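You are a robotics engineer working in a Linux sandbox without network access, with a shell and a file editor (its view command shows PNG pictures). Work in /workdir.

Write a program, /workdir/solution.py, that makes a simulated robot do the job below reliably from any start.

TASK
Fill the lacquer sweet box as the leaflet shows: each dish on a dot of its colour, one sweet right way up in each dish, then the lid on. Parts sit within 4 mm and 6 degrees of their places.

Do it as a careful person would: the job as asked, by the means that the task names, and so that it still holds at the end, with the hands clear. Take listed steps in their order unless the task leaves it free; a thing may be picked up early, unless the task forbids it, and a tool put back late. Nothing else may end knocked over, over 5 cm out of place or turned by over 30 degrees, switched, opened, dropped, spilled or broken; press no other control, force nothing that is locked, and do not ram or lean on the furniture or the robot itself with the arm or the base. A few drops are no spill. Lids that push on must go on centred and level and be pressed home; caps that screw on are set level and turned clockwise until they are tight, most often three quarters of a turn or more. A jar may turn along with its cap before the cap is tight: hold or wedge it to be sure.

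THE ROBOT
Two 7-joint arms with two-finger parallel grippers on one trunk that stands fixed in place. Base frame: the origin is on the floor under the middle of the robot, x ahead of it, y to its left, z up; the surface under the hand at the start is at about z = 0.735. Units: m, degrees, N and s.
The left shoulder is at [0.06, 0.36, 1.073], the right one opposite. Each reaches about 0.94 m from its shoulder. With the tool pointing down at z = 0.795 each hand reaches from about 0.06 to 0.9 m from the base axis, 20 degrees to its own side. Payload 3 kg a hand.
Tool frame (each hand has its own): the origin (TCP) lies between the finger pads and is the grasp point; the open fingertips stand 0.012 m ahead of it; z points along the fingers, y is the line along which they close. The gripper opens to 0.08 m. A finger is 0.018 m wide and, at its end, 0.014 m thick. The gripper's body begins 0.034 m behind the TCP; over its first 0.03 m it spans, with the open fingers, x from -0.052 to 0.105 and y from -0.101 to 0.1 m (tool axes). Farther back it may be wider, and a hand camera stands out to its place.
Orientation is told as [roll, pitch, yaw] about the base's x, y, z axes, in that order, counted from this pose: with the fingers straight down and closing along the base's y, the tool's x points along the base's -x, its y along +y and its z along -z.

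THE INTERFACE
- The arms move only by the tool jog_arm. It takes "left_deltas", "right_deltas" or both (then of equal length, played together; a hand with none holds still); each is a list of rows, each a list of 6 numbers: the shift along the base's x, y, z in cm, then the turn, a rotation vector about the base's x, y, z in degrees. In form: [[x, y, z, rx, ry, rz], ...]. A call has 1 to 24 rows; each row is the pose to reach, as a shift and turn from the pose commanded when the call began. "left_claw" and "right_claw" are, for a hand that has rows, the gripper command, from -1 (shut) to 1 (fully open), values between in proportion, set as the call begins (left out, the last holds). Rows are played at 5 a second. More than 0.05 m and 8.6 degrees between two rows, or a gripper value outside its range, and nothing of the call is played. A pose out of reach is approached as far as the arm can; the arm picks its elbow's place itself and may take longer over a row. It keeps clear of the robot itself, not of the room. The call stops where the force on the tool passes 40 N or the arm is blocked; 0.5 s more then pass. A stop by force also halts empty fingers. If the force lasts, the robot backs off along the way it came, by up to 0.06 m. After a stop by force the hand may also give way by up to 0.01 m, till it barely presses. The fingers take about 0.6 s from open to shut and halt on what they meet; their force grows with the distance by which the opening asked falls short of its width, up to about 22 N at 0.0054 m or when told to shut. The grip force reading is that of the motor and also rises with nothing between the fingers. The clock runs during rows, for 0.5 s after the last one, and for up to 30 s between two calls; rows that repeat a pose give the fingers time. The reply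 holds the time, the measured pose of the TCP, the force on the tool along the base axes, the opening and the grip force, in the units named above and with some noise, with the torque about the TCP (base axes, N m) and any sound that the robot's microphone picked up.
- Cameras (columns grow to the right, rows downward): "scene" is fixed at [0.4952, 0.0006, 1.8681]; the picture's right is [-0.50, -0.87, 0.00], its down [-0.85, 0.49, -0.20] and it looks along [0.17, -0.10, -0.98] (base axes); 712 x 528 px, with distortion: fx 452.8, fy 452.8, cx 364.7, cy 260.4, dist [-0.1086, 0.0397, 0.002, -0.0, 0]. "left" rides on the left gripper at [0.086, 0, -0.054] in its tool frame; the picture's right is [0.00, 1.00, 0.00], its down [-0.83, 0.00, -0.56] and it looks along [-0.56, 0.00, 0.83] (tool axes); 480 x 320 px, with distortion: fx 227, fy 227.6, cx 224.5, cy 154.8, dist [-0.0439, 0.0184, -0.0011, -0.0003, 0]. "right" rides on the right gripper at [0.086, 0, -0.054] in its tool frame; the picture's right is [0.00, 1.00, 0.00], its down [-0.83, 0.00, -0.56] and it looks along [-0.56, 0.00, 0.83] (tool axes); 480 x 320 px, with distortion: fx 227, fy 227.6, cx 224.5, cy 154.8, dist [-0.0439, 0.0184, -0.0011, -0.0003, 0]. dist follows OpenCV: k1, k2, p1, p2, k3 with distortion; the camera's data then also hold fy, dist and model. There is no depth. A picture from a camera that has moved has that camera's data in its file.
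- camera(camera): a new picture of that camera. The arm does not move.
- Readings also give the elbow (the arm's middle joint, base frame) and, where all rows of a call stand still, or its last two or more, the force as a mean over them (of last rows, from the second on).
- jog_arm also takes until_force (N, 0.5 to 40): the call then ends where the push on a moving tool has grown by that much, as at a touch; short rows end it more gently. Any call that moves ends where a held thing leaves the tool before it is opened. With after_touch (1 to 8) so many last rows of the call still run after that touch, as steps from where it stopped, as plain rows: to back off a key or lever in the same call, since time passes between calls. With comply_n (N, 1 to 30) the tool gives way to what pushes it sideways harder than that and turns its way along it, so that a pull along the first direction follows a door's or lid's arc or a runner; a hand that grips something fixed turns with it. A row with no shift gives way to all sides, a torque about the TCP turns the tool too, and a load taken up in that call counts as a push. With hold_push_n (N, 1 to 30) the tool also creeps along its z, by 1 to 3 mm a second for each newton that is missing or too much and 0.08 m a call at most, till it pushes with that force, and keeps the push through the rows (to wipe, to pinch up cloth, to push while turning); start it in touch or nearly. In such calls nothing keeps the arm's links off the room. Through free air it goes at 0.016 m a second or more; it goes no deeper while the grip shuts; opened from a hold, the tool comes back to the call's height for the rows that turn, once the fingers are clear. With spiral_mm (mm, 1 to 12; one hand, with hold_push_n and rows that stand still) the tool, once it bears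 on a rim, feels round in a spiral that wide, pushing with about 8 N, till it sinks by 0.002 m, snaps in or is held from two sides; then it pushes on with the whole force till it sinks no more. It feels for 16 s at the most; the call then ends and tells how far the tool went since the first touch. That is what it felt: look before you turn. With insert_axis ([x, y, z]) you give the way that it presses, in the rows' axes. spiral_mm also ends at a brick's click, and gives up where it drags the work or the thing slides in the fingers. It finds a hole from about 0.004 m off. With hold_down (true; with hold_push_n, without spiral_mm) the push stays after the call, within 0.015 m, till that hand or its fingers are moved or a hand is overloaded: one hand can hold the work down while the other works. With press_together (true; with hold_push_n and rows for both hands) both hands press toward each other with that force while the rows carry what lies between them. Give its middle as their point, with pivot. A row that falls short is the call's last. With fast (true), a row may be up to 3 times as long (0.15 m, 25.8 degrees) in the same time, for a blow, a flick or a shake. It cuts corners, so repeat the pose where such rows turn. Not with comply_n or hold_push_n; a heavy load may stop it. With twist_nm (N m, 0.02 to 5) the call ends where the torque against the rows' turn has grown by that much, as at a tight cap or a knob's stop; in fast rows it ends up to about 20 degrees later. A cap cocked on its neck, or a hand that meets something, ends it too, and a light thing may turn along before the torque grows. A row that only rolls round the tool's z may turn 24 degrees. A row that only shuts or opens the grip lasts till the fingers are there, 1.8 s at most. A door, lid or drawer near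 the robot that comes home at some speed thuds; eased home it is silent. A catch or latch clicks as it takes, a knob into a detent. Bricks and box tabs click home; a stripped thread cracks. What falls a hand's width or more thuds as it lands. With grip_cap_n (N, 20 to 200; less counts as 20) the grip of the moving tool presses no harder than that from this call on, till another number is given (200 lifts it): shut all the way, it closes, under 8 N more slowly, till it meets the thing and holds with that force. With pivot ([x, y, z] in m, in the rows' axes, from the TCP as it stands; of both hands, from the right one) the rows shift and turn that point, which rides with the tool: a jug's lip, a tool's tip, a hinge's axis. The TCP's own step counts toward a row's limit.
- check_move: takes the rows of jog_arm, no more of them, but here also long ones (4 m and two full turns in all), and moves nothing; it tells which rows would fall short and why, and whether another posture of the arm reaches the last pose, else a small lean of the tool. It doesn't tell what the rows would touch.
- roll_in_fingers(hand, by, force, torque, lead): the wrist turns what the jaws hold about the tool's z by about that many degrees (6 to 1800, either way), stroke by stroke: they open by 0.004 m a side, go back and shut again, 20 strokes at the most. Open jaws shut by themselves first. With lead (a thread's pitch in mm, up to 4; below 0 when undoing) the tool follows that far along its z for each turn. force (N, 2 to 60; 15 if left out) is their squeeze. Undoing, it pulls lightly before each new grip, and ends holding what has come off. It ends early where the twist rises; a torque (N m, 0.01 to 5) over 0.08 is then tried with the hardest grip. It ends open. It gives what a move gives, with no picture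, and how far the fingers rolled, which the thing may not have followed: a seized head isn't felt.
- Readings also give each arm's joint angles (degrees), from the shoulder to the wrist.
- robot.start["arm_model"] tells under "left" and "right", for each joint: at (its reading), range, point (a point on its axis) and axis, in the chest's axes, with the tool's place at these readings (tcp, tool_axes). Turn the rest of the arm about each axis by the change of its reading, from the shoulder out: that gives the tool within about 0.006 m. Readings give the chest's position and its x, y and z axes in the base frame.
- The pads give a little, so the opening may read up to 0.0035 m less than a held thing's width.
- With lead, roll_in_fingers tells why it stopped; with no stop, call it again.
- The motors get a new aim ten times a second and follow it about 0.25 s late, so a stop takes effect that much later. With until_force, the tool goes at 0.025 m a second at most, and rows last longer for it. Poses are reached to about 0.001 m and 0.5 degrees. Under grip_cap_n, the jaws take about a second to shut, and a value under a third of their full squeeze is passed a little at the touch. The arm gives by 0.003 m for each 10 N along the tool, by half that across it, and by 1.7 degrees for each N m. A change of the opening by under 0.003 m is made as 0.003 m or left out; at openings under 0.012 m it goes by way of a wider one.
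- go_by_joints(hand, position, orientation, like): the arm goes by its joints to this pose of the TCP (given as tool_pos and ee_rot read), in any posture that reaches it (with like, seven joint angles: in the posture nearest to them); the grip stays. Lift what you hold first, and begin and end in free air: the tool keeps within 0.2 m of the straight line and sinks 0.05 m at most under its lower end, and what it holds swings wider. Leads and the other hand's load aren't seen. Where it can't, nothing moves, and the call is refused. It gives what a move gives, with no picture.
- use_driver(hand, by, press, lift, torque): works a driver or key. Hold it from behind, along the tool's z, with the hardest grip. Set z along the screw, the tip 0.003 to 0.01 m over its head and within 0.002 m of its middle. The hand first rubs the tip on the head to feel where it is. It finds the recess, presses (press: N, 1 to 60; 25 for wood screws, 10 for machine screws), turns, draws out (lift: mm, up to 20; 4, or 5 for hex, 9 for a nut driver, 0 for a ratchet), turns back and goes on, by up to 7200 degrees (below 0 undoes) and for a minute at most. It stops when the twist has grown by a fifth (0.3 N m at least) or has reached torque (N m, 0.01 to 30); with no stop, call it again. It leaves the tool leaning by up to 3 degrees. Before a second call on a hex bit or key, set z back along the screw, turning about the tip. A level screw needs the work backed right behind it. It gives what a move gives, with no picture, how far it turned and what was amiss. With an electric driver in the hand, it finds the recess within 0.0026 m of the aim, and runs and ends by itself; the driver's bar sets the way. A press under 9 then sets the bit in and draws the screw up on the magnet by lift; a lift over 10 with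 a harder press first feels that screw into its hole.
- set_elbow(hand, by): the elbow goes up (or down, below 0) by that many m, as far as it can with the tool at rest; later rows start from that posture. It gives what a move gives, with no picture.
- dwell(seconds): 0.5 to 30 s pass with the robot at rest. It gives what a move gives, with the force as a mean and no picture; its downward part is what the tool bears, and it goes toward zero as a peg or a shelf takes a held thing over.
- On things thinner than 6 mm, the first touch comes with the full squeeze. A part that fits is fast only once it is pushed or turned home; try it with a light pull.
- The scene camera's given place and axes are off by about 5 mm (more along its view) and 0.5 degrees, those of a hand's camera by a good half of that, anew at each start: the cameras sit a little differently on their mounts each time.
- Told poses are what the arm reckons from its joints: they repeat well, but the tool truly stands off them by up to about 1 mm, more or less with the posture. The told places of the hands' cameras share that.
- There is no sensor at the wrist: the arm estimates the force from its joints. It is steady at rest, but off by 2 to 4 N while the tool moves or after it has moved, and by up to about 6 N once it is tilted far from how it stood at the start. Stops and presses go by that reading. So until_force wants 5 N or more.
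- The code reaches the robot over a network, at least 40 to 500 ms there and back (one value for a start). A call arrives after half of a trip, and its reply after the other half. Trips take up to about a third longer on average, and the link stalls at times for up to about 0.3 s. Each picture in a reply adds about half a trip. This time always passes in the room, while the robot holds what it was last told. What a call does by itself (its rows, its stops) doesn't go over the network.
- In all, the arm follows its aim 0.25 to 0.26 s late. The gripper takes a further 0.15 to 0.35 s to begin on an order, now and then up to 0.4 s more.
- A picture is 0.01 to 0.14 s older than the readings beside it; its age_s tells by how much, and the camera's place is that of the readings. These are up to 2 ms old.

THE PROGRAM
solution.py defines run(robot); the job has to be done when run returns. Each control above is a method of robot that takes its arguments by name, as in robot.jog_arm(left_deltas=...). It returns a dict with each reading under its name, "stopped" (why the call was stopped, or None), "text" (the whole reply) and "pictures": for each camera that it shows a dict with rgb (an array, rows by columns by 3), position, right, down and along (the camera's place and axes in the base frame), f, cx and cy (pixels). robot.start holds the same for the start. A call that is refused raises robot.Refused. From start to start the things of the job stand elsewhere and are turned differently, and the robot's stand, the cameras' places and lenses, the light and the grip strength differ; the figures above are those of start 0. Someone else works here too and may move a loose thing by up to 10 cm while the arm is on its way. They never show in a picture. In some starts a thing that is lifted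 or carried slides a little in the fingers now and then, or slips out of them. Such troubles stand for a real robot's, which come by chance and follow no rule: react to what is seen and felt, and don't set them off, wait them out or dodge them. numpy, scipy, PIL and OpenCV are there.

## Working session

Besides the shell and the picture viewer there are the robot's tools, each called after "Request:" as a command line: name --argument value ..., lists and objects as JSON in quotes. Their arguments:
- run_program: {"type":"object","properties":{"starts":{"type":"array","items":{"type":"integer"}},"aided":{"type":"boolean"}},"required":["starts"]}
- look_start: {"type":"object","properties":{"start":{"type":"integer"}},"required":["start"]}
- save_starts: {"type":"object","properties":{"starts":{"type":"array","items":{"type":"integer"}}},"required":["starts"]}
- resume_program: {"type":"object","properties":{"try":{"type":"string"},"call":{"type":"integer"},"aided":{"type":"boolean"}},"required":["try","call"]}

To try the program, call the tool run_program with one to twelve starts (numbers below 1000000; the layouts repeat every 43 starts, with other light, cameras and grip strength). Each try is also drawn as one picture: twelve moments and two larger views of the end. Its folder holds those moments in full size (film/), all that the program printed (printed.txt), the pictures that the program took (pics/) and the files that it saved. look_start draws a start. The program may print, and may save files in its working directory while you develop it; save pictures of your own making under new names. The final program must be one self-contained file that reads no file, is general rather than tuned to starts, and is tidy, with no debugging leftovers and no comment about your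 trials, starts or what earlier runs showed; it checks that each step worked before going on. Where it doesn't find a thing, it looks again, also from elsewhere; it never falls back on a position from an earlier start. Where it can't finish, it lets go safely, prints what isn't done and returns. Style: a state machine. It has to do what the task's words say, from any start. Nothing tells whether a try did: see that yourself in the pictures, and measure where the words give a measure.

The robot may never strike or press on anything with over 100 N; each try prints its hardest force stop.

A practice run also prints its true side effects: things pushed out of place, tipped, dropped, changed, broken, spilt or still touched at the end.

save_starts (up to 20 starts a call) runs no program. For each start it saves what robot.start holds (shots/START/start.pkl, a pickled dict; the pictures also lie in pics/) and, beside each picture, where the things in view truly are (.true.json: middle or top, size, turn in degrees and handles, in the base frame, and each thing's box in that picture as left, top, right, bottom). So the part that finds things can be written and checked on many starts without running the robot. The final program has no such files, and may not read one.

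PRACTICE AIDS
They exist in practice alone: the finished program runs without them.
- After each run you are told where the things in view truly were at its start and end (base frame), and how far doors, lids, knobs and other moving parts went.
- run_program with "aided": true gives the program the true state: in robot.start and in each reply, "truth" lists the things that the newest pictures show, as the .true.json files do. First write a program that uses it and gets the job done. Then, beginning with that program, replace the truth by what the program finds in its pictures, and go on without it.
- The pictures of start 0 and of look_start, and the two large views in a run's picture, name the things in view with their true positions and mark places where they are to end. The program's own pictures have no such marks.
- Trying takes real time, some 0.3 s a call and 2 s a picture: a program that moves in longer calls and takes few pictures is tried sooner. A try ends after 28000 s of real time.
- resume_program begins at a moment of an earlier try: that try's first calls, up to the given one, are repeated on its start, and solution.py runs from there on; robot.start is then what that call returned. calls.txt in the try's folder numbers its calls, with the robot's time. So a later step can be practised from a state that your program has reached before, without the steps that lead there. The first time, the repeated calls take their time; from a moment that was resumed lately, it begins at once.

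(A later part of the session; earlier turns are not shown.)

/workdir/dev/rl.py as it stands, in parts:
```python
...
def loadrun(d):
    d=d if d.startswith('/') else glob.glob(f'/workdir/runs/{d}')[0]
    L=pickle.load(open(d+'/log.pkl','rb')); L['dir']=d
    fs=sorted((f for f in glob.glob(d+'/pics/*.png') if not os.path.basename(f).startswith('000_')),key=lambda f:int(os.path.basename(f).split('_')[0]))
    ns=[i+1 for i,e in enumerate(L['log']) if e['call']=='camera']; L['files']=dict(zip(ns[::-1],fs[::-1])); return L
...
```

```bash
cd /workdir; cat src/p3.py
```

```text
# ---------------------------------------------------------------- the arms

DOWNWARD = np.diag([-1.0, 1.0, -1.0])       # the tool's axes at no roll, pitch or yaw
TIP = 0.012                                 # from the TCP to the fingertips
TRAVEL_Z = 0.845
WRIST_BACK, WRIST_SIDE, ARM_LENGTH = 0.207, 0.088, 0.7145
WRIST_PLAY = 158.0                          # yaw to either side of the wrist's middle


@dataclass
class Pose:
    """A pose of the tool. The yaw is not wrapped, as the wrist cannot turn round and round.

    Pitch leans the fingers away from the camera, roll leans them along the line of closing.
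    """
    point: np.ndarray
    yaw: float = 0.0
    pitch: float = 0.0
    roll: float = 0.0

    @property
    def angles(self):
        return np.array([self.yaw, self.pitch, self.roll])

    @property
    def axes(self):
        return Rotation.from_euler("ZYX", self.angles * [1, -1, 1], degrees=True).as_matrix() @ DOWNWARD

    def at(self, z):
        return replace(self, point=at_height(self.point, z))

    def shifted(self, shift):
        return replace(self, point=self.point + shift)


def pose_of(point, axes, near_yaw):
    yaw, pitch, roll = Rotation.from_matrix(axes @ DOWNWARD).as_euler("ZYX", degrees=True)
    return Pose(np.array(point, float), wrap(yaw, 360, near_yaw), -pitch, roll)


class Arm:
    def __init__(self, robot, name, readings):
        self.robot, self.name, self.readings = robot, name, readings
        self.side = 1 if name == "left" else -1
        start = robot.start
        self.shoulder = (np.array(start["chest position"])
                         + np.array(start["arm_model"][name]["point"][1]) @ np.array(start["chest axes"]))
        picture, pose = start["pictures"][name], self.pose
        camera = Rotation.from_matrix(np.array([picture[k] for k in ("right", "down", "along")]).T)
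        self.mount = ((np.array(picture["position"]) - pose.point) @ pose.axes,
                      pose.axes.T @ camera.as_matrix())
        self.calibrated = False

    def reading(self, name):
        return self.readings[f"{self.name}_{name}"]

    @property
    def pose(self):
        point = self.reading("tool_pos")
        axes = Rotation.from_euler("xyz", self.reading("ee_rot"), degrees=True).as_matrix() @ DOWNWARD
        return pose_of(point, axes, self.middle_yaw(point))

    def middle_yaw(self, point):
        """The tool's yaw with the last joint in the middle of its range."""
        x, y = np.asarray(point)[:2] - self.shoulder[:2]
        return np.degrees(np.arctan2(y, x)) - 45 * self.side

    def reaches(self, pose):
        along = pose.axes[:, 2]
        wrist = pose.point - WRIST_BACK * along - self.shoulder
        length = np.hypot(np.linalg.norm(np.cross(wrist, along)) - WRIST_SIDE, wrist @ along)
        return length < ARM_LENGTH and abs(pose.yaw - self.middle_yaw(pose.point)) < WRIST_PLAY

    def within_reach(self, pose):
        """The pose, drawn toward the shoulder as far as it takes to reach it."""
        inward = 0.005 * unit((self.shoulder - pose.point) * [1, 1, 0])
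        for _ in range(80):
            if self.reaches(pose):
                break
            pose = pose.shifted(inward)
        return pose

    def jog(self, rows, opening=None, **options):
        options[f"{self.name}_deltas"] = [[float(v) for v in row] for row in rows]
        if opening is not None:
            options[f"{self.name}_claw"] = float(np.clip(opening / 0.04 - 1, -1, 1))
        reply = self.robot.jog_arm(**options)
        self.readings.update(reply)
        return reply["stopped"]

    def move(self, goal, opening=None, step=0.04, touch=None):
        """Go straight to a pose. True if it got there, False if something stopped it."""
        options = {} if touch is None else {"until_force": touch}
        while True:
            now = self.pose
            shift, turn = goal.point - now.point, goal.angles - now.angles
            count = int(max(np.linalg.norm(shift) / step, np.abs(turn).sum() / 8)) + 1
            rows = []
            for share in np.arange(1, min(count, 20) + 1) / count:
                axes = Pose(None, *(now.angles + share * turn)).axes
                rows.append([*(100 * share * shift),
                             *Rotation.from_matrix(axes @ now.axes.T).as_rotvec(degrees=True)])
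            if self.jog(rows + rows[-1:] * (count <= 20), opening, **options):
                return False
            if count <= 20:
                return True

    def rise(self, z, opening=None):
        return self.pose.point[2] > z - 0.003 or self.move(self.pose.at(z), opening, step=0.02)

    def travel(self, goal, opening=None):
        """Go to a pose over the top of everything on the board."""
        if not self.rise(TRAVEL_Z):
            return False
        if goal.point[2] < TRAVEL_Z - 0.02 and not self.move(goal.at(TRAVEL_Z), opening):
            return False
        return self.move(goal, opening)

    def grip(self, opening):
        self.jog([[0.0] * 6] * 4, opening)

    def park(self):
        self.travel(Pose(self.shoulder + [0.34, 0.13 * self.side, -0.09]))

    def view(self, picture):
        pose = self.pose
        return View(picture, pose.point, pose.axes, self.reading("opening"), self.mount)

    def look(self):
        return self.view(self.robot.camera(camera=self.name)["pictures"][self.name])


# ---------------------------------------------------------------- planning

@dataclass
class Grip:
    """A way to hold a thing."""
    name: str
    offset: np.ndarray      # of the TCP from the thing's top, in its frame
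    yaws: tuple             # of the tool against the thing
    approach: float         # opening before and after
    closed: float           # opening asked for
    holds: tuple            # openings that show the thing is held
    leans: list


def leans(pitches, rolls):
    pairs = product({0, *pitches, *(-p for p in pitches)}, {0, *rolls, *(-r for r in rolls)})
    return sorted(pairs, key=lambda pair: lean_cost(*pair))


def lean_cost(pitch, roll):
    return abs(pitch) + 2.5 * abs(roll)


def spreading(kind):
    """Both fingers inside the dish, spread against two parallel walls.

    A fan dish is held high up, or the outer finger would meet the box's rim.
    """
    yaws, z = (tuple(SIX + 30), -0.001) if kind == "yellow" else ((90.0, 270.0), 0.003)
    return Grip("spread", z * UP, yaws, 0.012, 0.05, (0.024, 0.038), leans((5, 10, 14), (3, 6, 8, 10)))


def pinches(kind):
    """One wall of the dish between the fingers; this allows a long lean."""
    shape = SHAPE[kind]
    corners = shape.corners(shape.wall / 2, -0.005)
    return [Grip("pinch", (corners[k] + corners[(k + 1) % len(corners)]) / 2, (angle + 90, angle + 270),
                 0.024, 0.0, (0.0008, 0.007), leans((8, 15, 20, 25, 30), (4,)))
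            for k, angle in enumerate(shape.angles)]


RELEASE_OPENING = 0.05
SOFT_OPENING = {"mooncake": 0.0395, "pastry": 0.036, "persimmon": 0.0395}
TIPS_OVER_FOOT = {"mooncake": 0.012, "pastry": 0.009, "persimmon": 0.008}


def around(sweet, board):
    """A light grip round a sweet; one that lies aslant is taken along the line that it tilts about."""
    z, yaws = sweet.foot[2] + TIPS_OVER_FOOT[sweet.kind] + TIP, tuple(np.arange(0, 360, 15.0))
    if is_aslant(sweet, board):
        z = max(BOARD_Z + 0.002 + TIP, sweet.middle[2] + 0.007)
        beyond = SHAPE["board"].normals @ board.to_own(sweet.middle) - SHAPE["board"].distances
        outward = board.yaw + SHAPE["board"].angles[beyond.argmax()]
        yaws = (outward, outward + 180)
    return Grip("around", at_height(sweet.middle, z) - sweet.top, yaws, 0.062, SOFT_OPENING[sweet.kind],
                (0.0, 0.05), leans((5, 10, 15, 20), (4, 8)))


def is_aslant(sweet, board):
    return sweet.tilt > 8 or 0.001 < board.outside(sweet.middle) < 0.017


KNOB = Grip("knob", 0.014 * UP, tuple(np.arange(0, 360, 30.0)), 0.055, 0.0, (0.02, 0.032), leans((5, 10), ()))
KNOB_RADIUS, KNOB_HEIGHT = 0.014, 0.027

BODY = np.array([*product(np.linspace(-0.052, 0.105, 17), np.linspace(-0.1, 0.1, 21), (-0.034,)),
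                 *product((-0.06, 0.12), np.linspace(-0.1, 0.1, 5), (-0.07, -0.12))])
FINGER = np.array([*product((-0.009, 0.0, 0.009), (0.0, 0.007, 0.014), (TIP, -0.004)),
                   *product((-0.01, 0.0, 0.01), (0.02, 0.028), (-0.02,))])


def finger_points(opening):
    return np.vstack([(FINGER + [0, opening / 2, 0]) * [1, side, 1] for side in (-1, 1)])


def yaw_of(thing):
    return 0.0 if thing.kind in SWEETS else thing.yaw


def grasp_pose(arm, thing, grip, yaw, pitch, roll):
    """The pose that takes this grip, with the tool at this yaw against the thing."""
    point = thing.top + about("z", yaw_of(thing)) @ grip.offset
    return Pose(point, wrap(yaw_of(thing) + yaw, 360, arm.middle_yaw(point)), pitch, roll)


class Room:
    """What a hand has to keep clear of."""

    def __init__(self, board, things):
        self.board, self.things = board, things

    def clearance(self, pose, opening, but=()):
        """The least distance between the hand and any thing, counted up to 15 mm."""
        points = pose.point + np.vstack([BODY, finger_points(opening)]) @ pose.axes.T
        z = points[:, 2]
        gaps = [0.015, z.min() - TABLE_Z, np.maximum(self.board.outside(points), z - BOARD_Z).min()]
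        behind = self.board.to_own(points)[:, 0] - BOARD_HALF[0]
        # the leaflet leans back from behind the board
        gaps.append(np.maximum(0.023 - behind, np.minimum(z - 0.79, (z - TABLE_Z) / 2 + 0.02 - behind)).min())
        for thing in self.things:
            if any(thing is other for other in but) or apart(thing.top, pose.point) > 0.3:
                continue
            beyond = thing.outside(points)
            if thing.kind == "box":
                beyond = np.abs(beyond + 0.0025) - 0.004
            if thing.kind == "lid":
                knob = np.linalg.norm((points - thing.top)[:, :2], axis=1) - KNOB_RADIUS
                gaps.append(np.maximum(knob, z - thing.top[2] - KNOB_HEIGHT).min())
            gaps.append(np.maximum(beyond, z - thing.hull()[:, 2].max()).min())
        return min(gaps)

    def is_free(self, thing, but):
        """Whether a thing could stand there, wholly on the board and apart from the rest."""
        rim = thing.hull()
        rim = np.vstack([rim, (rim + np.roll(rim, 1, 0)) / 2, thing.top])
        return self.board.outside(rim).max() < -0.008 and all(
            other.outside(rim).min() > 0.015 and thing.outside(other.hull()).min() > 0.015
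            for other in self.things if other is not but and apart(other.top, thing.top) < 0.3)


@dataclass
class Carry:
    """One thing taken from where it is to a goal."""
    arm: Arm
    thing: Thing
    grip: Grip
    yaw: float          # of the tool against the thing, as it is taken
    place: Pose         # of the tool at the goal
    goal: Thing
    slot: int           # of the box; None for a place on the board
    cost: float

    @property
    def pick(self):
        return grasp_pose(self.arm, self.thing, self.grip, self.yaw, self.place.pitch, self.place.roll)


def pose_cost(arm, room, pose, opening, but):
    """How awkward a pose is; None if it cannot be taken."""
    if not arm.reaches(pose):
        return None
    gap = room.clearance(pose, opening, but)
    if gap < 0.0009:
        return None
    return 1500 * max(0.0, 0.008 - gap) + (abs(pose.yaw - arm.middle_yaw(pose.point)) / 80) ** 2


def over_rim(pose):
    """The pose, at the height where the fingertips just clear a seated dish: they don't fit into it."""
    lowest = (finger_points(RELEASE_OPENING) @ pose.axes.T)[:, 2].min()
    return pose.at(BOX_FLOOR_Z + HEIGHT["pink"] + 0.0015 - lowest)


def plan_carry(arm, room, thing, grip, goal, slot=None):
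    """The least awkward way to take a thing to a goal so that it arrives level, or None."""
    best = None
    for pitch, roll in grip.leans:
        lean = lean_cost(pitch, roll)
        if best and lean > best.cost:
            break
        picks = [(pose_cost(arm, room, grasp_pose(arm, thing, grip, yaw, pitch, roll), grip.approach, [thing]), yaw)
                 for yaw in grip.yaws]
        picks = [pick for pick in picks if pick[0] is not None]
        if thing.kind in SWEETS:
            options = product(sorted(picks)[:1], np.arange(0, 360, 15.0))
        else:
            repeats = np.arange(0, 360, SYMMETRY[thing.kind])
            options = [(pick, pick[1] + repeat) for pick in picks for repeat in repeats]
        for (pick_cost, yaw), goal_yaw in options:
            place = grasp_pose(arm, goal, grip, goal_yaw, pitch, roll)
            if thing.kind in SWEETS and slot is not None:
                place = over_rim(place)
            place_cost = pose_cost(arm, room, place, min(grip.approach, RELEASE_OPENING), [thing])
            if place_cost is None:
                continue
            pick_yaw = grasp_pose(arm, thing, grip, yaw, pitch, roll).yaw
            cost = lean + pick_cost + place_cost + abs(place.yaw - pick_yaw) / 120
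            if best is None or cost < best.cost:
                best = Carry(arm, thing, grip, yaw, place, goal, slot, cost)
    return best


def plan_relay(arms, room, thing, usable):
    """Move a thing to a free place on the board from where it is usable, or None."""
    board, right = room.board, arms[0]
    spots = board.to_base([(x, y, 0.0) for x in np.arange(-0.12, 0.06, 0.03) for y in np.arange(-0.39, 0.4, 0.03)])
    spots = [spot for spot in spots if right.reaches(Pose(spot + 0.03 * unit(spot - right.shoulder)))]
    spots.sort(key=lambda spot: apart(spot, thing.top))
    grips = [around(thing, board)] if thing.kind in SWEETS else pinches(thing.kind)
    turns = (0,) if thing.kind in SWEETS else (0, 40, -40, 80, -80, 120, -120, 180)
    options = []
    for spot in spots:
        for turn in turns:
            level = standing(thing.kind, spot, yaw_of(thing) + turn)
            if not (room.is_free(level, thing) and usable(level)):
                continue
            goal = level
            if thing.kind in SWEETS and is_aslant(thing, board):
                goal = replace(thing, top=at_height(spot, thing.top[2] + BOARD_Z - TABLE_Z))
            for arm, grip in product(arms, grips):
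                carry = plan_carry(arm, room, thing, grip, goal)
                if carry:
                    options.append(replace(carry, cost=carry.cost + 6 * (arm is not right)))
            if options:
                return min(options, key=lambda carry: carry.cost)
    return None


def aim(pose, held, goal):
    """The tool pose that brings a held thing from where it hangs to its goal."""
    if held.kind in SWEETS:
        return pose.shifted((goal.middle - held.middle) * [1, 1, 0])
    turn = about("z", wrap(goal.yaw - held.yaw, SYMMETRY[held.kind]))
    if held.tilt > 1.5:
        turn = turn @ turned(np.cross(held.axes[:, 2], UP))
    return pose_of(goal.foot + turn @ (pose.point - held.foot), turn @ pose.axes, pose.yaw)
```

```bash
cd /workdir; cat src/p4.py
```

```text
# ---------------------------------------------------------------- the job

# The leaflet's order: the dishes by colour, then the sweets, then the lid.
STEPS = ([(colour, [k for k, dot in enumerate(DOTS) if dot[0] == colour]) for colour in DISHES]
         + [(FILLING[colour], [k for k, dot in enumerate(DOTS) if dot[0] == colour])
            for colour in ("pink", "green", "yellow")]
         + [("lid", [0])])
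LID_TOP_Z = 0.798
RIB_HEIGHT = 0.007
TOUCH = 7.0             # newtons that end a guarded move
MOST_SETBACKS = 30
# Shifts and turns, in the slot's frame, that are tried where a dish rests on a rib.
NUDGES = [(0, 0, 0), (0, 0, 0), (0.0007, 0, 0), (0, 0.0008, 0), (0, -0.0008, 0), (-0.0007, 0, 0),
          (0.0005, 0, 0.8), (0.0005, 0, -0.8), (0.0008, 0.0014, 0), (0.0008, -0.0014, 0)]


class Job:
    """The state machine. Each state is a method that returns the next state."""

    def __init__(self, robot):
        self.robot = robot
        readings = dict(robot.start)
        self.right, self.left = Arm(robot, "right", readings), Arm(robot, "left", readings)
        self.box = self.board = self.carry = self.held = None
        self.loose = []         # the parts that are still to be put in
        self.done = set()       # (kind, slot) of the parts that are in place
        self.busy = None        # the arm that is over the board
        self.surveys = 0        # since the last step that worked
        self.setbacks = 0

    def run(self):
        state = self.locate_box
        while state:
            try:
                state = state()
            except self.robot.Refused as refusal:
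                state = self.setback(f"a move was refused: {refusal}", self.let_go)

    def setback(self, reason, state):
        self.setbacks += 1
        print(f"setback: {reason}")
        return state if self.setbacks < MOST_SETBACKS else self.finish

    # ------------------------------------------------------------ what is known

    def goal(self, kind, slot):
        """The pose that a part is to have in the box."""
        if kind == "lid":
            return Thing(kind, at_height(self.box.top, LID_TOP_Z), self.box.axes)
        place = DOTS[slot][1]
        if kind in SWEETS:
            return standing(kind, self.box.to_base(place), support=BOX_FLOOR_Z + DISH_FLOOR)
        return standing(kind, self.box.to_base(place * FAN_RING / DOT_RING),
                        self.box.yaw + SIX[slot - 1], BOX_FLOOR_Z)

    def open_steps(self):
        steps = [(kind, [k for k in slots if (kind, k) not in self.done]) for kind, slots in STEPS]
        return [(kind, slots) for kind, slots in steps if slots]

    def bare_dots(self):
        return [dot for k, dot in enumerate(DOTS) if (dot[0], k) not in self.done]

    def room(self):
        seated = [self.goal(kind, slot) for kind, slot in self.done if kind in DISHES]
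        return Room(self.board, [self.box, *self.loose, *seated])

    def use(self, arm):
        """Give one arm the room over the board."""
        other = self.left if arm is self.right else self.right
        if self.busy is not arm:
            other.park()
            self.busy = arm
        return arm

    def track_box(self, view):
        """Bring the box's pose up to date from a picture. False if it doesn't show there."""
        for kind, slot in self.done:
            if kind in DISHES:
                view.hide(self.goal(kind, slot).hull())
        box = fit(self.box, [view], dots=self.bare_dots(), reaches=(8, 4, 2, 2))
        if box.match < 0.5 or box.evidence < 30:
            found = find_box(view, self.bare_dots(), self.box.yaw)
            if not found:
                return False
            box = found[0]
        self.box = box
        return True

    def overview(self, yaw=0.0):
        """A picture of the whole box."""
        arm = self.use(self.right)
        arm.travel(arm.within_reach(Pose(at_height(self.box.top, 0.93), yaw, -15)), 0.08)
        return arm.look()

    # ------------------------------------------------------------ looking

    def locate_box(self):
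        views = [arm.view(self.robot.start["pictures"][arm.name]) for arm in (self.right, self.left)]
        lookouts = [(0.55, -0.2), (0.7, -0.1), (0.55, 0.1), (0.55, -0.5), (0.4, -0.2)]
        arm = self.use(self.right)
        while views or lookouts:
            if not views:
                arm.travel(Pose(at_height(lookouts.pop(0), 1.05), 0, -10), 0.08)
                views.append(arm.look())
            found = find_box(views.pop(0), DOTS)
            if found:
                self.box = found[0]
                return self.calibrate
        print("the box was not found")
        return self.finish

    def calibrate(self):
        """Find how the right camera sits on its mount, from pictures of the box all round."""
        arm, views = self.right, [self.overview()]
        if not self.track_box(views[0]):
            return self.setback("the box is not where it was", self.locate_box)
        box, mount = self.box, arm.mount
        for yaw, z in ((-70, 0.87), (0, 0.88), (85, 0.85), (160, 0.88)):
            arm.travel(arm.within_reach(Pose(at_height(box.top, z), yaw)))
            views.append(arm.look())
            box, mount = fit(box, views, reaches=(16, 10, 6, 3), dots=DOTS, mount=mount)
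        box, mount = fit(box, views, reaches=(3, 2, 2), dots=DOTS, mount=mount)
        if min(fit(box, [view], FIXED, (2,), DOTS).match for view in views) < 0.5:
            return self.setback("the pictures of the box don't agree", self.calibrate)
        self.box, arm.mount, arm.calibrated = box, mount, True
        return self.survey

    def survey(self):
        """Look over the board and list the parts that lie about; each repeat looks from other places."""
        arm, views = self.use(self.right), []
        shift = 0.05 * heading(120.0 * self.surveys) * (self.surveys > 0)
        self.surveys += 1
        front = [(-0.17, y, -20) for y in (0.36, 0.12, -0.15, -0.42)]
        for x, y, pitch in front + [(-0.04, y, -12) for y in (-0.36, -0.02, 0.28)]:
            point = at_height(self.box.top + shift + [x, y, 0], 0.97)
            arm.travel(arm.within_reach(Pose(point, 0, pitch)), 0.08)
            views.append(arm.look())
        if not self.track_box(views[5]) and not self.track_box(self.overview()):
            return self.setback("the box is not where it was", self.locate_box)
        self.board = self.board or find_board(views, self.box.top)
        found = []
        for view in views:
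            for thing in find_lid(view) + find_dishes(view) + find_sweets(view, self.board):
                steepness = unit(view.eye - thing.top)[2]
                size = 100 if thing.kind == "lid" else 1 if thing.kind in SWEETS else 5
                found.append(replace(thing, evidence=size * thing.evidence * steepness ** 2))
        self.loose = [thing for thing in confirmed(found, 0.0)
                      if self.box.outside(thing.middle) > 0.005 and self.board.outside(thing.middle) < 0.12
                      and self.board.to_own(thing.middle)[0] < BOARD_HALF[0] + 0.03]
        return self.choose

    def sight(self, arm, thing):
        """Find a loose part again in a new picture, also if it was moved."""
        view = arm.look()
        if thing.kind in SWEETS:
            slack = ROUND if arm.calibrated else ROUND + [0, 0, 0.005, 0, 0, 0]
            found = find_sweets(view, self.board, slack)
        else:
            slack = LEVEL if arm.calibrated else UPRIGHT
            same = fit(thing, [view], slack, (10, 6, 3, 2) if arm.calibrated else (20, 12, 6, 3, 2))
            if same.match > 0.6 and same.shown > 0.25:
                found = [same]
            else:
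                found = find_lid(view) if thing.kind == "lid" else find_dishes(view, [thing.kind], slack)
        others = [other for other in self.loose if other is not thing] + [self.box]
        found = [new for new in found if apart(new.top, thing.top) < 0.13
                 and all(other.outside(new.middle) > 0 for other in others)]
        return min(found, key=lambda new: apart(new.top, thing.top), default=None)

    def in_hand(self, view):
        """The held part, as it was last seen to sit in the fingers."""
        return Thing(self.carry.thing.kind, view.tcp + view.tool @ self.held[0], view.tool @ self.held[1])

    def check_hand(self, view):
        """The held part as a picture shows it, or None if it is not in the fingers."""
        low, high = self.carry.grip.holds
        if not low < self.carry.arm.reading("opening") < high:
            return None
        guess = self.in_hand(view)
        kind = guess.kind
        if kind in SWEETS and not sweet_kind(guess.middle, view):
            return None
        slack = GRIPPED * [1, 1, 1, 1, 1, kind not in SWEETS]
        held = fit(guess, [view], slack)
        if held.match < 0.6:
            held = max(held, fit(guess, [view], 3 * slack, (24, 16, 10, 6, 3, 2)), key=lambda t: t.match)
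        if held.match < 0.35:
            return None
        self.held = ((held.top - view.tcp) @ view.tool, view.tool.T @ held.axes)
        return held

    def line_up(self):
        """Look at the held part and the box in one picture. Gives the part and its goal, or None."""
        view = self.right.look()
        held = self.check_hand(view)
        if held is None:
            return None
        view.hide(held.hull())
        if held.kind != "lid" and not self.track_box(view):
            return None
        return held, self.goal(held.kind, self.carry.slot)

    # ------------------------------------------------------------ deciding

    def plan_direct(self, thing, slots, room):
        if thing.kind in SWEETS and is_aslant(thing, self.board):
            return None
        grip = (around(thing, self.board) if thing.kind in SWEETS else
                KNOB if thing.kind == "lid" else spreading(thing.kind))
        plans = [plan_carry(self.right, room, thing, grip, self.goal(thing.kind, slot), slot) for slot in slots]
        return min(filter(None, plans), key=lambda carry: carry.cost, default=None)

    def choose(self):
        """Plan the next step of the leaflet; bring a part nearer first where that is needed."""
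        if not self.open_steps():
            return self.finish
        kind, slots = self.open_steps()[0]
        room = self.room()
        things = sorted((t for t in self.loose if t.kind == kind), key=lambda t: apart(t.top, self.box.top))
        plans = [self.plan_direct(thing, slots, room) for thing in things]
        self.carry = min(filter(None, plans), key=lambda carry: carry.cost, default=None)
        for thing in things:
            if self.carry is None and kind != "lid":
                rest = Room(self.board, [other for other in room.things if other is not thing])
                self.carry = plan_relay([self.right, self.left], room, thing,
                                        lambda moved: self.plan_direct(moved, slots, rest))
        if self.carry:
            return self.approach
        if self.surveys > 3:
            return self.finish
        return self.setback(f"no {kind} part {'can be taken' if things else 'is in sight'}", self.survey)

    # ------------------------------------------------------------ handling

    def approach(self):
        """Come down over the part, looking again on the way."""
        carry = self.carry
        arm, thing = self.use(carry.arm), carry.thing
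        for height, go in ((0.085, arm.travel), (0.035, arm.move)):
            if not go(carry.pick.shifted(height * UP), carry.grip.approach):
                return self.setback("the hand met something on its way", self.survey)
            seen = self.sight(arm, thing)
            if seen is None:
                return self.setback(f"the {thing.kind} part is not where it was", self.survey)
            changed = (seen.kind != thing.kind or apart(seen.top, thing.top) > 0.012
                       or abs(wrap(yaw_of(seen) - yaw_of(thing))) > 10 or abs(seen.tilt - thing.tilt) > 15)
            if not arm.calibrated and not changed:
                seen.top[2] = thing.top[2]
            thing.kind, thing.top, thing.axes = seen.kind, seen.top, seen.axes
            if changed:
                return self.setback(f"the {thing.kind} part lies otherwise than thought", self.choose)
        return self.grasp

    def grasp(self):
        carry = self.carry
        arm, thing, grip, pick = carry.arm, carry.thing, carry.grip, carry.pick
        arm.move(pick.shifted(0.025 * UP), touch=TOUCH)
        arm.move(pick, step=0.004, touch=TOUCH)
        if arm.pose.point[2] > pick.point[2] + 0.003:
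            arm.rise(TRAVEL_Z)
            return self.setback(f"the fingers met something at the {thing.kind} part", self.choose)
        arm.grip(grip.closed)
        pose = arm.pose
        self.held = ((thing.top - at_height(pick.point, pose.point[2])) @ pick.axes, pick.axes.T @ thing.axes)
        self.loose.remove(thing)
        arm.rise(TRAVEL_Z)
        if carry.slot is None:
            return self.set_down
        if self.check_hand(arm.look()) is None:
            return self.setback(f"the {thing.kind} part is not in the fingers", self.let_go)
        return self.drop_sweet if thing.kind in SWEETS else self.put_lid if thing.kind == "lid" else self.seat_dish

    def release(self):
        arm, grip = self.carry.arm, self.carry.grip
        arm.grip(min(grip.approach, RELEASE_OPENING))
        self.held = None
        arm.rise(TRAVEL_Z)

    def set_down(self):
        """Put a part down on the board, to be taken afresh."""
        carry = self.carry
        arm = carry.arm
        arm.travel(carry.place.shifted(0.02 * UP), None)
        low, high = carry.grip.holds
        if not low < arm.reading("opening") < high:
            return self.setback(f"the {carry.thing.kind} part left the fingers", self.let_go)
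        arm.move(carry.place.shifted(0.001 * UP), step=0.003, touch=TOUCH)
        self.release()
        self.loose.append(standing(carry.goal.kind, carry.goal.top, yaw_of(carry.goal)))
        return self.choose

    def seat_dish(self):
        """Lower the dish between the ribs, by sight, and check by touch and sight that it is down."""
        arm = self.right
        seated = self.carry.place
        arm.travel(seated.shifted(0.053 * UP))
        for x, y, turn in NUDGES:
            sighted = self.line_up()
            if not sighted:
                return self.setback("the dish and the box don't show together", self.let_go)
            held, goal = sighted
            seated = aim(arm.pose, held, Thing(goal.kind, goal.to_base([x, y, 0]), about("z", turn) @ goal.axes))
            arm.move(seated.shifted(0.048 * UP))
            for height, step in ((0.016, 0.006), (0.009, 0.002), (0.001, 0.0015)):
                if height == 0.001: print("PRE", (1000 * (arm.pose.point - seated.point) @ goal.axes).round(1), round(arm.pose.yaw - seated.yaw, 1))
                if not arm.move(seated.shifted(height * UP), step=step, touch=TOUCH):
                    break
            view = arm.look()
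            held = self.in_hand(view)
            rim = fit(held, [view], FIXED, (3,), depth=0.003).match
            print("INSERT", held.kind, self.carry.slot, (x, y, turn), (1000 * goal.to_own(held.foot) + [0, 0, 28]).round(1), round(wrap(held.yaw - goal.yaw, 60), 1), "rim", round(rim, 2))
            if held.foot[2] < BOX_FLOOR_Z + RIB_HEIGHT / 2 and rim > 0.5:
                self.release()
                return self.inspect
            arm.move(seated.shifted(0.053 * UP), step=0.01)
        return self.setback("the dish does not go down", self.let_go)

    def drop_sweet(self):
        """Let the sweet down into its dish from just over the rim."""
        arm = self.right
        arm.travel(self.carry.place.shifted(0.035 * UP))
        for height in (0.008, 0.0):
            sighted = self.line_up()
            if not sighted:
                return self.setback("the sweet and the box don't show together", self.let_go)
            pose = over_rim(aim(arm.pose, *sighted))
            arm.move(pose.at(arm.pose.point[2]))
            arm.move(pose.shifted(height * UP), step=0.004, touch=TOUCH)
        self.release()
        return self.inspect

    def put_lid(self):
        arm = self.right
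        arm.travel(self.carry.place.shifted(0.033 * UP))
        sighted = self.line_up()
        if not sighted:
            return self.setback("the lid does not show in the hand", self.let_go)
        seated = aim(arm.pose, *sighted)
        arm.move(seated.shifted(0.016 * UP), step=0.01, touch=TOUCH)
        arm.move(seated.shifted(-0.003 * UP), step=0.002, touch=10)
        if arm.pose.point[2] > seated.point[2] + 0.003:
            return self.setback("the lid does not go down", self.let_go)
        self.release()
        return self.inspect

    def inspect(self):
        """Check from above that the part is in its place."""
        kind, slot = self.carry.thing.kind, self.carry.slot
        self.done.add((kind, slot))
        self.surveys = 0
        view = self.overview()
        if kind != "lid":
            clear = view.clear.copy()
            self.track_box(view)
            view.clear = clear
        goal = self.goal(kind, slot)
        seen = fit(goal, [view], ROUND if kind in SWEETS else LOOSE, (8, 5, 3, 2), depth=0.003 if kind in DISHES else 1.0)
        print("INSPECT", _desc(seen))
        print(kind, slot, "off", (1000 * goal.to_own(seen.top)).round(1), round(seen.tilt, 1), round(seen.match, 2))
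        return self.choose

    def let_go(self):
        return self.finish

    def finish(self):
        for arm in (self.left, self.right):
            arm.park()
        for kind, slots in self.open_steps():
            print(f"not done: {len(slots)} x {kind}")
        return None


def is_seated(dish, goal):
    return dish.top[2] < goal.top[2] + 0.0022 and dish.tilt < 2.5 and apart(dish.foot, goal.foot) < 0.003


def run(robot):
    Job(robot).run()
```

```bash
cd /workdir; cat dev/exp1.py; echo ------; cat dev/shim.py; echo ------; cat dev/rl.py; echo -----; cat dev/ov.py; echo -----; cat dev/endcheck.py; echo ----; cat dev/tp.py; echo ----; cat dev/pics.py; ls runs; ls runs/013_start1 | head -20; ls shots | wc -l
```

```text
def _seat(self):
    arm=self.right; seated=self.carry.place
    arm.travel(seated.shifted(0.053*UP))
    held,goal=self.line_up(); seated=aim(arm.pose,held,goal)
    arm.move(seated.shifted(0.048*UP)); arm.move(seated.shifted(0.016*UP),step=0.006)
    for i in range(18):
        arm.move(seated.shifted(0.011*UP),step=0.003)
        held,goal=self.line_up(); seated=aim(arm.pose,held,goal)
        p=seated.shifted(0.001*heading(100.0*i))
        arm.move(p.shifted(0.009*UP),step=0.002)
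        arm.move(p.shifted(0.002*UP),step=0.0012,touch=6); z1=1000*(arm.pose.point[2]-seated.point[2])
        if z1<4: print('WIG',i,'direct'); continue
        depth,radius,turns=[(0.0012,0.002,3),(0.002,0.0025,3),(0.0008,0.002,3)][i%3]
        share=np.sqrt(np.linspace(0,1,22))
        pts=list(radius*share[:,None]*heading(360*turns*share)-depth*UP)+[-depth*UP]*2
        st=arm.jog([[*(100*q),0,0,0] for q in pts]); z2=1000*(arm.pose.point[2]-seated.point[2]); f=arm.reading('ft_force')
        arm.move(arm.pose.at(seated.point[2]+0.002),step=0.0012,touch=6); z3=1000*(arm.pose.point[2]-seated.point[2])
        print('WIG',i,depth,round(z1,1),round(z2,1),f,round(z3,1),'IN' if z3<4 else '-',(1000*self.box.top[:2]).round(1),round(self.box.yaw,1))
    return None
Job.seat_dish=_seat
------


# ======== dev shim
import sys as _sys, pickle as _pickle, time as _time, traceback as _tb
_KIND={'pink fan dish':'pink','green fan dish':'green','yellow six-sided dish':'yellow','mooncake':'mooncake','white pastry':'pastry','dried persimmon':'persimmon','lacquer lid':'lid','lacquer sweet box':'box','sweet box board':'board'}
_S={'truth':None,'n':0,'short':[]}
def _desc(t):
    if t is None: return 'None'
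    s=f'{t.kind} {np.round(t.top,4).tolist()} yaw {t.yaw:.1f} tilt {t.tilt:.1f} m {t.match:.2f} sh {t.shown:.2f}'
    T=_S['truth']
    if T:
        T=T['things'] if isinstance(T,dict) else T
        c=[q for q in T if _KIND.get(q['name'])==t.kind and 'centre' in q]
        if c:
            q=min(c,key=lambda q:apart(q['centre'],t.middle))
            s+=f" | true {q['centre']} yaw {q.get('yaw')} tilt {q.get('tilt')} err {np.round(1000*(t.middle-np.array(q['centre'])),1).tolist()}"
    return s
def _hook():
    def state(name):
        f=getattr(Job,name)
        def g(self,*a,**k):
            t0=_time.process_time(); print(f'== {name} (call {_S["n"]})'); r=f(self,*a,**k)
            if name=='choose' and self.carry:
                c=self.carry; print(f'   plan {c.arm.name} {c.grip.name} {_desc(c.thing)} -> slot {c.slot} {np.round(c.goal.top,3).tolist()} pick {np.round(c.pick.angles,0).tolist()} place {np.round(c.place.angles,0).tolist()} cost {c.cost:.0f} cpu {_time.process_time()-t0:.1f}')
            if name=='survey':
                for t in self.loose: print('   loose',_desc(t))
                if self.board: print('   board',_desc(self.board))
            if name in('calibrate','locate_box') and self.box: print('   box',_desc(self.box),'mount',np.round(self.right.mount[0]*1000,1).tolist())
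            return r
        setattr(Job,name,g)
    for n in [n for n,f in vars(Job).items() if callable(f) and n in _STATES]: state(n)
    def report(name):
        f=getattr(Job,name)
        def g(self,*a,**k):
            r=f(self,*a,**k)
            if name=='track_box': print('   track_box',r,_desc(self.box))
            elif isinstance(r,Thing) or r is None: print('  ',name,_desc(r))
            else: print('  ',name,r)
            return r
        setattr(Job,name,g)
    for n in _REPORTS:
        if hasattr(Job,n): report(n)
    sb=Job.setback
    def setback(self,reason,*a,**k):
        _S['short'].append(f'{_S["n"]}:{reason}'); return sb(self,reason,*a,**k)
    Job.setback=setback
_STATES='locate_box calibrate survey choose approach grasp set_down seat_dish drop_sweet put_lid inspect let_go finish review nudge put_back audit'.split()
_REPORTS='sight check_hand track_box see_placed'.split()
_run=run
def run(robot):
    log=[]; real=_sys.stdout; _sys.stdout=open('out.txt','w'); _hook()
    def strip(r):
        e={k:v for k,v in r.items() if k!='pictures'}
        e['pictures']={n:{k:v for k,v in p.items() if k!='rgb'} for n,p in (r.get('pictures') or {}).items()}
        return e
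    _S['truth']=robot.start.get('truth')
    class P:
        Refused=robot.Refused; start=robot.start
        def __getattr__(s,name):
            def f(**kw):
                _S['n']+=1
                try: r=getattr(robot,name)(**kw)
                except robot.Refused as e:
                    log.append(dict(call=name,kw=kw,refused=str(e))); print(f'{_S["n"]} {name} REFUSED {e}'); raise
                log.append(dict(call=name,kw=kw,reply=strip(r)))
                if name=='camera':
                    _S['truth']=r.get('truth'); print(f'{_S["n"]} camera {kw["camera"]}')
                else:
                    h='left' if 'left_deltas' in kw or kw.get('hand')=='left' else 'right'
                    print(f'{_S["n"]} t={r.get("clock")} {h[0]} {r.get(h+"_tool_pos")} {r.get(h+"_ee_rot")} F{r.get(h+"_ft_force")} o={r.get(h+"_opening")} g={r.get(h+"_finger_force")}'+(f' STOP {r["stopped"][:90]}' if r.get('stopped') else '')+(' SOUND '+str(r.get('sound')) if r.get('sound') else ''))
                    _S['clock']=r.get('clock')
                return r
            return f
    err=''
    try: _run(P())
    except Exception: err=_tb.format_exc(); print(err)
    _sys.stdout.close(); _sys.stdout=real
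    _pickle.dump(dict(start=strip(robot.start),log=log),open('log.pkl','wb'))
    print(f'calls {_S["n"]} clock {_S.get("clock")} cpu {_time.process_time():.0f}', '; '.join(_S['short'])[:600], [l.strip() for l in open('out.txt') if l.startswith('not done')], err[-400:])
------
import sys,os; os.environ['OMP_NUM_THREADS']='1'; os.environ['OPENBLAS_NUM_THREADS']='1'
import pickle,glob,numpy as np,cv2
np.set_printoptions(suppress=True,linewidth=200,precision=2)
def loadrun(d):
    d=d if d.startswith('/') else glob.glob(f'/workdir/runs/{d}')[0]
    L=pickle.load(open(d+'/log.pkl','rb')); L['dir']=d
    fs=sorted((f for f in glob.glob(d+'/pics/*.png') if not os.path.basename(f).startswith('000_')),key=lambda f:int(os.path.basename(f).split('_')[0]))
    ns=[i+1 for i,e in enumerate(L['log']) if e['call']=='camera']; L['files']=dict(zip(ns[::-1],fs[::-1])); return L
def rgb(L,n,cam): return cv2.imread(L['files'][n] if n else f"{L['dir']}/pics/000_{cam}.png")[...,::-1].copy()
def src(): return ''.join(open(f).read() for f in sorted(glob.glob('/workdir/src/p[1-9].py')))
class Stop(Exception): pass
class Replay:
    class Refused(Exception): pass
    def __init__(s,L,upto=10**9):
        s.L=L; s.n=0; s.upto=upto; s.start=s.fill(L['start'],0)
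    def fill(s,r,n):
        r=dict(r); r['pictures']={c:dict(p,rgb=rgb(s.L,n,c)) for c,p in r['pictures'].items()}; return r
    def __getattr__(s,name):
        def f(**kw):
            if s.n>=min(s.upto,len(s.L['log'])): raise Stop()
            e=s.L['log'][s.n]; s.n+=1
            if e['call']!=name: raise Stop(f'mismatch at {s.n}: {name} vs {e["call"]}')
            if 'refused' in e: raise s.Refused(e['refused'])
            return s.fill(e['reply'],s.n)
        return f
-----
from rl import *
exec(src())
from sheet import sheet
def replay(d,upto,hook=None):
    L=loadrun(d); r=Replay(L,upto); j=Job(r)
    if hook: hook(j,r)
    try: j.run()
    except Stop as e: print('stop',e)
    return j,r,L
def state_at(L,n):
    s=dict(L['start'])
    for e in L['log'][:n]:
        if e['call']!='camera' and 'reply' in e: s.update(e['reply'])
    return s
def view_at(L,n,mount,cam='right'):
    s=state_at(L,n); p=dict(L['log'][n-1]['reply']['pictures'][cam],rgb=rgb(L,n,cam))
    return View(p,np.array(s[cam+'_tool_pos']),Rotation.from_euler('xyz',s[cam+'_ee_rot'],degrees=True).as_matrix()@DOWNWARD,s[cam+'_opening'],mount)
def draw(L,n,view,things,cam='right',k=2,dots=(),reach=2):
    im=cv2.resize(rgb(L,n,cam)[...,::-1],None,fx=k,fy=k,interpolation=cv2.INTER_CUBIC)
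    m=cv2.resize(view.clear,None,fx=k,fy=k)<0.5; im[m]=im[m]*0.6+[40,0,0]
    for t in things:
        rows=outline(t.kind,t.to_own(view.eye),dots if t.kind=='box' else ())
        e,nn,found,clear=view.find_edges(t.to_base(rows[:,:3]),rows[:,3:6]@t.axes.T,rows[:,6:9]@t.axes.T,rows[:,9:],reach)
        P=view.project(t.to_base(rows[:,:3])); miss=np.abs(((P-e)*nn).sum(1))
        for p,f,c,ms in zip(P,found,clear,miss):
            col=(128,128,128) if not c else (0,0,255) if not f else (0,255,0) if ms<1 else (0,165,255)
            cv2.circle(im,tuple(((p+0.5)*k-0.5).round().astype(int).tolist()),1,col,-1)
    cv2.putText(im,str(n),(3,15),0,0.6,(0,255,255),1)
    return im
def _desc(t): return ''
-----
from rl import *
KIND={'pink fan dish':'pink','green fan dish':'green','yellow six-sided dish':'yellow','mooncake':'mooncake','white pastry':'pastry','dried persimmon':'persimmon','lacquer lid':'lid','lacquer sweet box':'box'}
for d in sorted(sum((glob.glob('/workdir/runs/'+a) for a in sys.argv[1:]),[])):
    L=loadrun(d); best=None
    for i,e in enumerate(L['log']):
        T=e.get('reply',{}).get('truth') if e['call']=='camera' else None
        if not T: continue
        b=[t for t in T if t['name']=='lacquer sweet box']
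        if not b: continue
        b=b[0]; I=[t for t in T if t['name'] in KIND and KIND[t['name']] not in('box','lid') and np.hypot(*(np.array(t['centre'][:2])-b['centre'][:2]))<0.09 and t['centre'][2]<0.776]
        if best is None or len(I)>=len(best[2]): best=(i+1,b,I)
    if not best: continue
    n,b,I=best; out=[]
    for t in I:
        v=(np.array(t['centre'][:2])-b['centre'][:2])*1000; a=np.degrees(np.arctan2(v[1],v[0]))-(b['yaw']+90); k=round(a/60); r=np.hypot(*v); q=np.radians(a-60*k)
        out.append(f"{KIND[t['name']][:3]}({r*np.cos(q):.0f},{r*np.sin(q):.0f}"+(f",t{t['tilt']}" if t['tilt'] else '')+')')
    print(os.path.basename(d),n,len(I),' '.join(sorted(out)))
----
import sys,os,time; os.environ['OMP_NUM_THREADS']='1'; os.environ['OPENBLAS_NUM_THREADS']='1'; sys.path.insert(0,'/workdir/dev')
import pickle
from lay import layout
exec(''.join(open(f'/workdir/src/p{i}.py').read() for i in (1,2,3,4)))
KIND={'pink fan dish':'pink','green fan dish':'green','yellow six-sided dish':'yellow','mooncake':'mooncake','white pastry':'pastry','dried persimmon':'persimmon','lacquer lid':'lid'}
class R: pass
def setup(s):
    b,T=layout(s); r=R(); r.start=pickle.load(open(f'/workdir/shots/{s}/start.pkl','rb')); j=Job(r)
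    if b is None: b=np.array({24:[0.74,-0.18],27:[0.74,-0.13],40:[0.74,-0.13]}[s])
    j.board=standing('board',b,0,TABLE_Z); j.box=standing('box',b+[0.058,0])
    for t in T:
        k=KIND.get(t['name'])
        if not k: continue
        c=np.array(t['centre'])
        if k in SWEETS:
            P=resting_poses(k,c,j.board); th=min(P,key=lambda p:abs(p.middle[2]-c[2])+abs(p.tilt-t['tilt'])*1e-3)
        else: th=standing(k,c,t['yaw']+270)
        j.loose.append(th)
    return j
def play(j,s):
    out=[]; t0=time.time(); worst=0
    while j.open_steps():
        t1=time.time(); j.surveys=9; st=j.choose(); worst=max(worst,time.time()-t1); c=j.carry
        if c is None:
            k,sl=j.open_steps()[0]; out.append(f'!!{k}{sl}'+str([t.top[:2].round(2).tolist() for t in j.loose if t.kind==k])); [j.done.add((k,q)) for q in sl]; continue
        j.loose.remove(c.thing); l=f'({c.place.pitch},{c.place.roll})' if c.place.pitch or c.place.roll else ''
        if c.slot is None: j.loose.append(standing(c.goal.kind,c.goal.top,yaw_of(c.goal))); out.append(f'{c.arm.name[0].upper()}{l}>')
        else: j.done.add((c.thing.kind,c.slot)); out.append(f'{c.thing.kind[:2]}{c.slot}{l}'+(f'[{c.cost:.0f}]' if c.cost-lean_cost(c.place.pitch,c.place.roll)>9 else '')+' ')
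    print(s,j.box.top[:2].round(2),f'{time.time()-t0:.0f}s/{worst:.0f}',''.join(out),flush=True)
if __name__=='__main__':
    for s in eval(sys.argv[1]): play(setup(s),s)
----
from rl import *
from sheet import sheet
# usage: pics.py cols scale run:n,n,n ...
ims=[]
for a in sys.argv[3:]:
    d,ns=a.split(':'); L=loadrun(d)
    for n in ns.split(','):
        im=cv2.imread(L['files'][int(n)]); cv2.putText(im,f"{d.split('start')[1]}:{n}",(3,14),0,0.55,(0,255,255),1); ims.append(im)
sheet(ims,'/tmp/a.png',int(sys.argv[1]),float(sys.argv[2]))
004_start11
005_start1
006_start1
007_start1
008_start1
009_start1
010_start16
010_start17
010_start25
010_start33
010_start4
010_start57
011_start1
011_start17
011_start25
011_start4
012_start1
012_start17
012_start25
012_start4
013_start1
013_start17
013_start25
013_start4
014_start1
014_start16
014_start17
014_start25
014_start33
014_start4
015_start17
015_start25
015_start4
calls.txt
film
film.png
log.pkl
out.txt
pics
printed.txt
solution.py
45
```

View /workdir/start0/pics/000_scene.png

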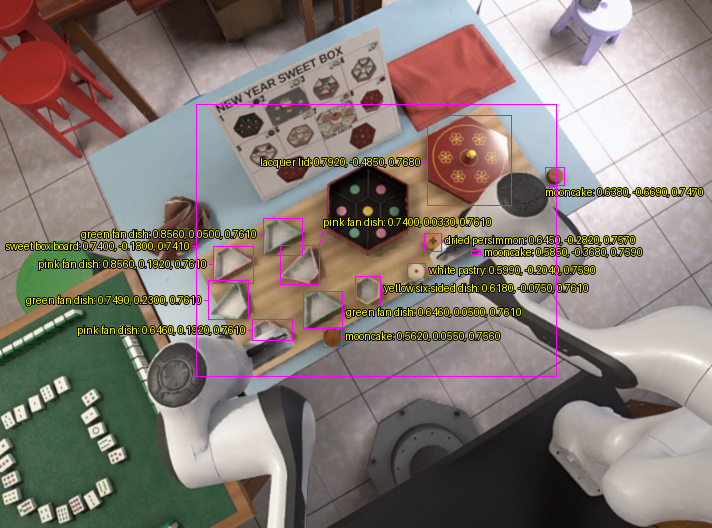

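```bash
cd /workdir; cat > dev/grips.py <<'E'
from rl import *
for d in sorted(sum((glob.glob('/workdir/runs/'+a) for a in sys.argv[1:]),[])):
    L=loadrun(d); out=[]; S=0
    for i,e in enumerate(L['log']):
        kw=e['kw']; r=e.get('reply',{})
        S=max(S,abs(r.get('right_finger_force',0)))
        c=kw.get('right_claw')
        if c is not None and 0.03<(c+1)*0.04<0.045 and not np.any(kw['right_deltas']):
            n=L['log'][i+1].get('reply',{})
            out.append(f"{(c+1)*40:.1f}:{1000*r['right_opening']:.1f}/{r['right_finger_force']},{n.get('right_finger_force')}")
    print(os.path.basename(d),S,' '.join(out))
E
cd dev; python grips.py '012_*' '013_*'; tail -22 ../runs/013_start17/out.txt | cut -c1-250; grep -n "o=0.0[23]" ../runs/013_start17/out.txt | head -5 | cut -c1-200
```

```text
012_start1 0.2 
012_start17 0.3 
012_start25 0.3 
012_start4 0.2 
013_start1 25.0 39.5:41.2/4.7,4.1 39.5:41.4/3.0,3.5 39.5:40.9/3.9,3.3 39.5:41.2/3.2,3.9 39.5:40.9/3.6,3.3 36.0:37.2/3.9,4.1 36.0:37.5/3.9,4.0 36.0:37.2/3.7,3.3 36.0:37.5/3.2,4.2 36.0:37.0/3.9,3.9 39.5:41.2/3.0,3.1
013_start17 6.5 39.5:41.0/5.3,5.3 39.5:40.5/4.2,5.6 39.5:41.0/6.5,6.0 36.0:37.0/4.0,3.7 36.0:37.0/4.3,0.0
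013_start25 0.2 
013_start4 0.2 
279 t=464.7 r [0.5225, -0.6205, 0.8532] [0.1, 0.1, 15.1] F[2.5, 0.7, 1.3] o=0.062 g=0.0
280 camera right
   sight pastry [0.5222, -0.6188, 0.772] yaw 0.0 tilt 0.0 m 0.80 sh 1.00 | true [0.522, -0.62, 0.759] yaw -90.0 tilt 0 err [0.2, 1.2, 0.5]
281 t=466.3 r [0.5219, -0.6194, 0.803] [-0.2, -0.1, 15.1] F[0.5, 1.5, -0.2] o=0.062 g=0.2
282 camera right
   sight pastry [0.5209, -0.6197, 0.7719] yaw 0.0 tilt 0.0 m 0.65 sh 1.00 | true [0.522, -0.62, 0.759] yaw -90.0 tilt 0 err [-1.1, 0.3, 0.4]
== grasp (call 282)
283 t=467.9 r [0.5212, -0.6188, 0.793] [-0.2, -0.1, 15.1] F[-0.1, 1.3, 0.4] o=0.062 g=0.2
284 t=470.1 r [0.5207, -0.6199, 0.7676] [0.2, 0.3, 15.1] F[0.9, -0.3, 1.6] o=0.062 g=0.1
285 t=472.0 r [0.5206, -0.6201, 0.7674] [0.5, -0.1, 15.1] F[1.1, 0.3, 1.5] o=0.037 g=4.3
286 t=473.3 r [0.52, -0.62, 0.8363] [0.5, -0.1, 15.1] F[0.0, -0.2, 0.7] o=0.036 g=0.0 STOP stopped in row 4 (right hand): the held thing left the tool; the commanded pose is now the
287 camera right
   check_hand None
setback: the pastry part is not in the fingers
== let_go (call 287)
== finish (call 287)
288 t=474.6 l [0.4006, 0.4899, 0.9829] [0.0, 0.3, -0.3] F[-1.6, 1.6, -0.9] o=0.0235 g=0.0
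289 t=475.6 r [0.5201, -0.6204, 0.8451] [0.5, -0.1, 15.1] F[-0.8, 0.5, -0.3] o=0.036 g=0.0
290 t=477.7 r [0.3996, -0.4898, 0.9829] [-0.1, -0.2, 0.0] F[1.8, 0.6, 0.4] o=0.036 g=0.1
not done: 2 x pastry
not done: 1 x persimmon
not done: 1 x lid
62:33 t=67.5 r [0.4987, -0.1726, 0.7736] [0.5, 0.1, 39.0] F[0.1, 0.4, -0.2] o=0.0302 g=0.0
63:34 t=69.1 r [0.4987, -0.173, 0.8453] [0.3, 0.4, 39.0] F[-0.4, 0.1, -0.5] o=0.0302 g=0.0
67:36 t=71.5 r [0.6983, -0.2786, 0.8324] [-0.3, -0.1, 30.1] F[1.2, 0.0, -1.0] o=0.0302 g=0.1
71:38 t=72.8 r [0.6957, -0.2799, 0.8276] [-0.3, -0.2, 30.1] F[1.5, 0.3, -0.2] o=0.0302 g=0.1
72:39 t=74.9 r [0.6957, -0.2793, 0.7961] [-0.3, -0.1, 30.6] F[1.2, -0.3, -0.4] o=0.0302 g=0.1
```

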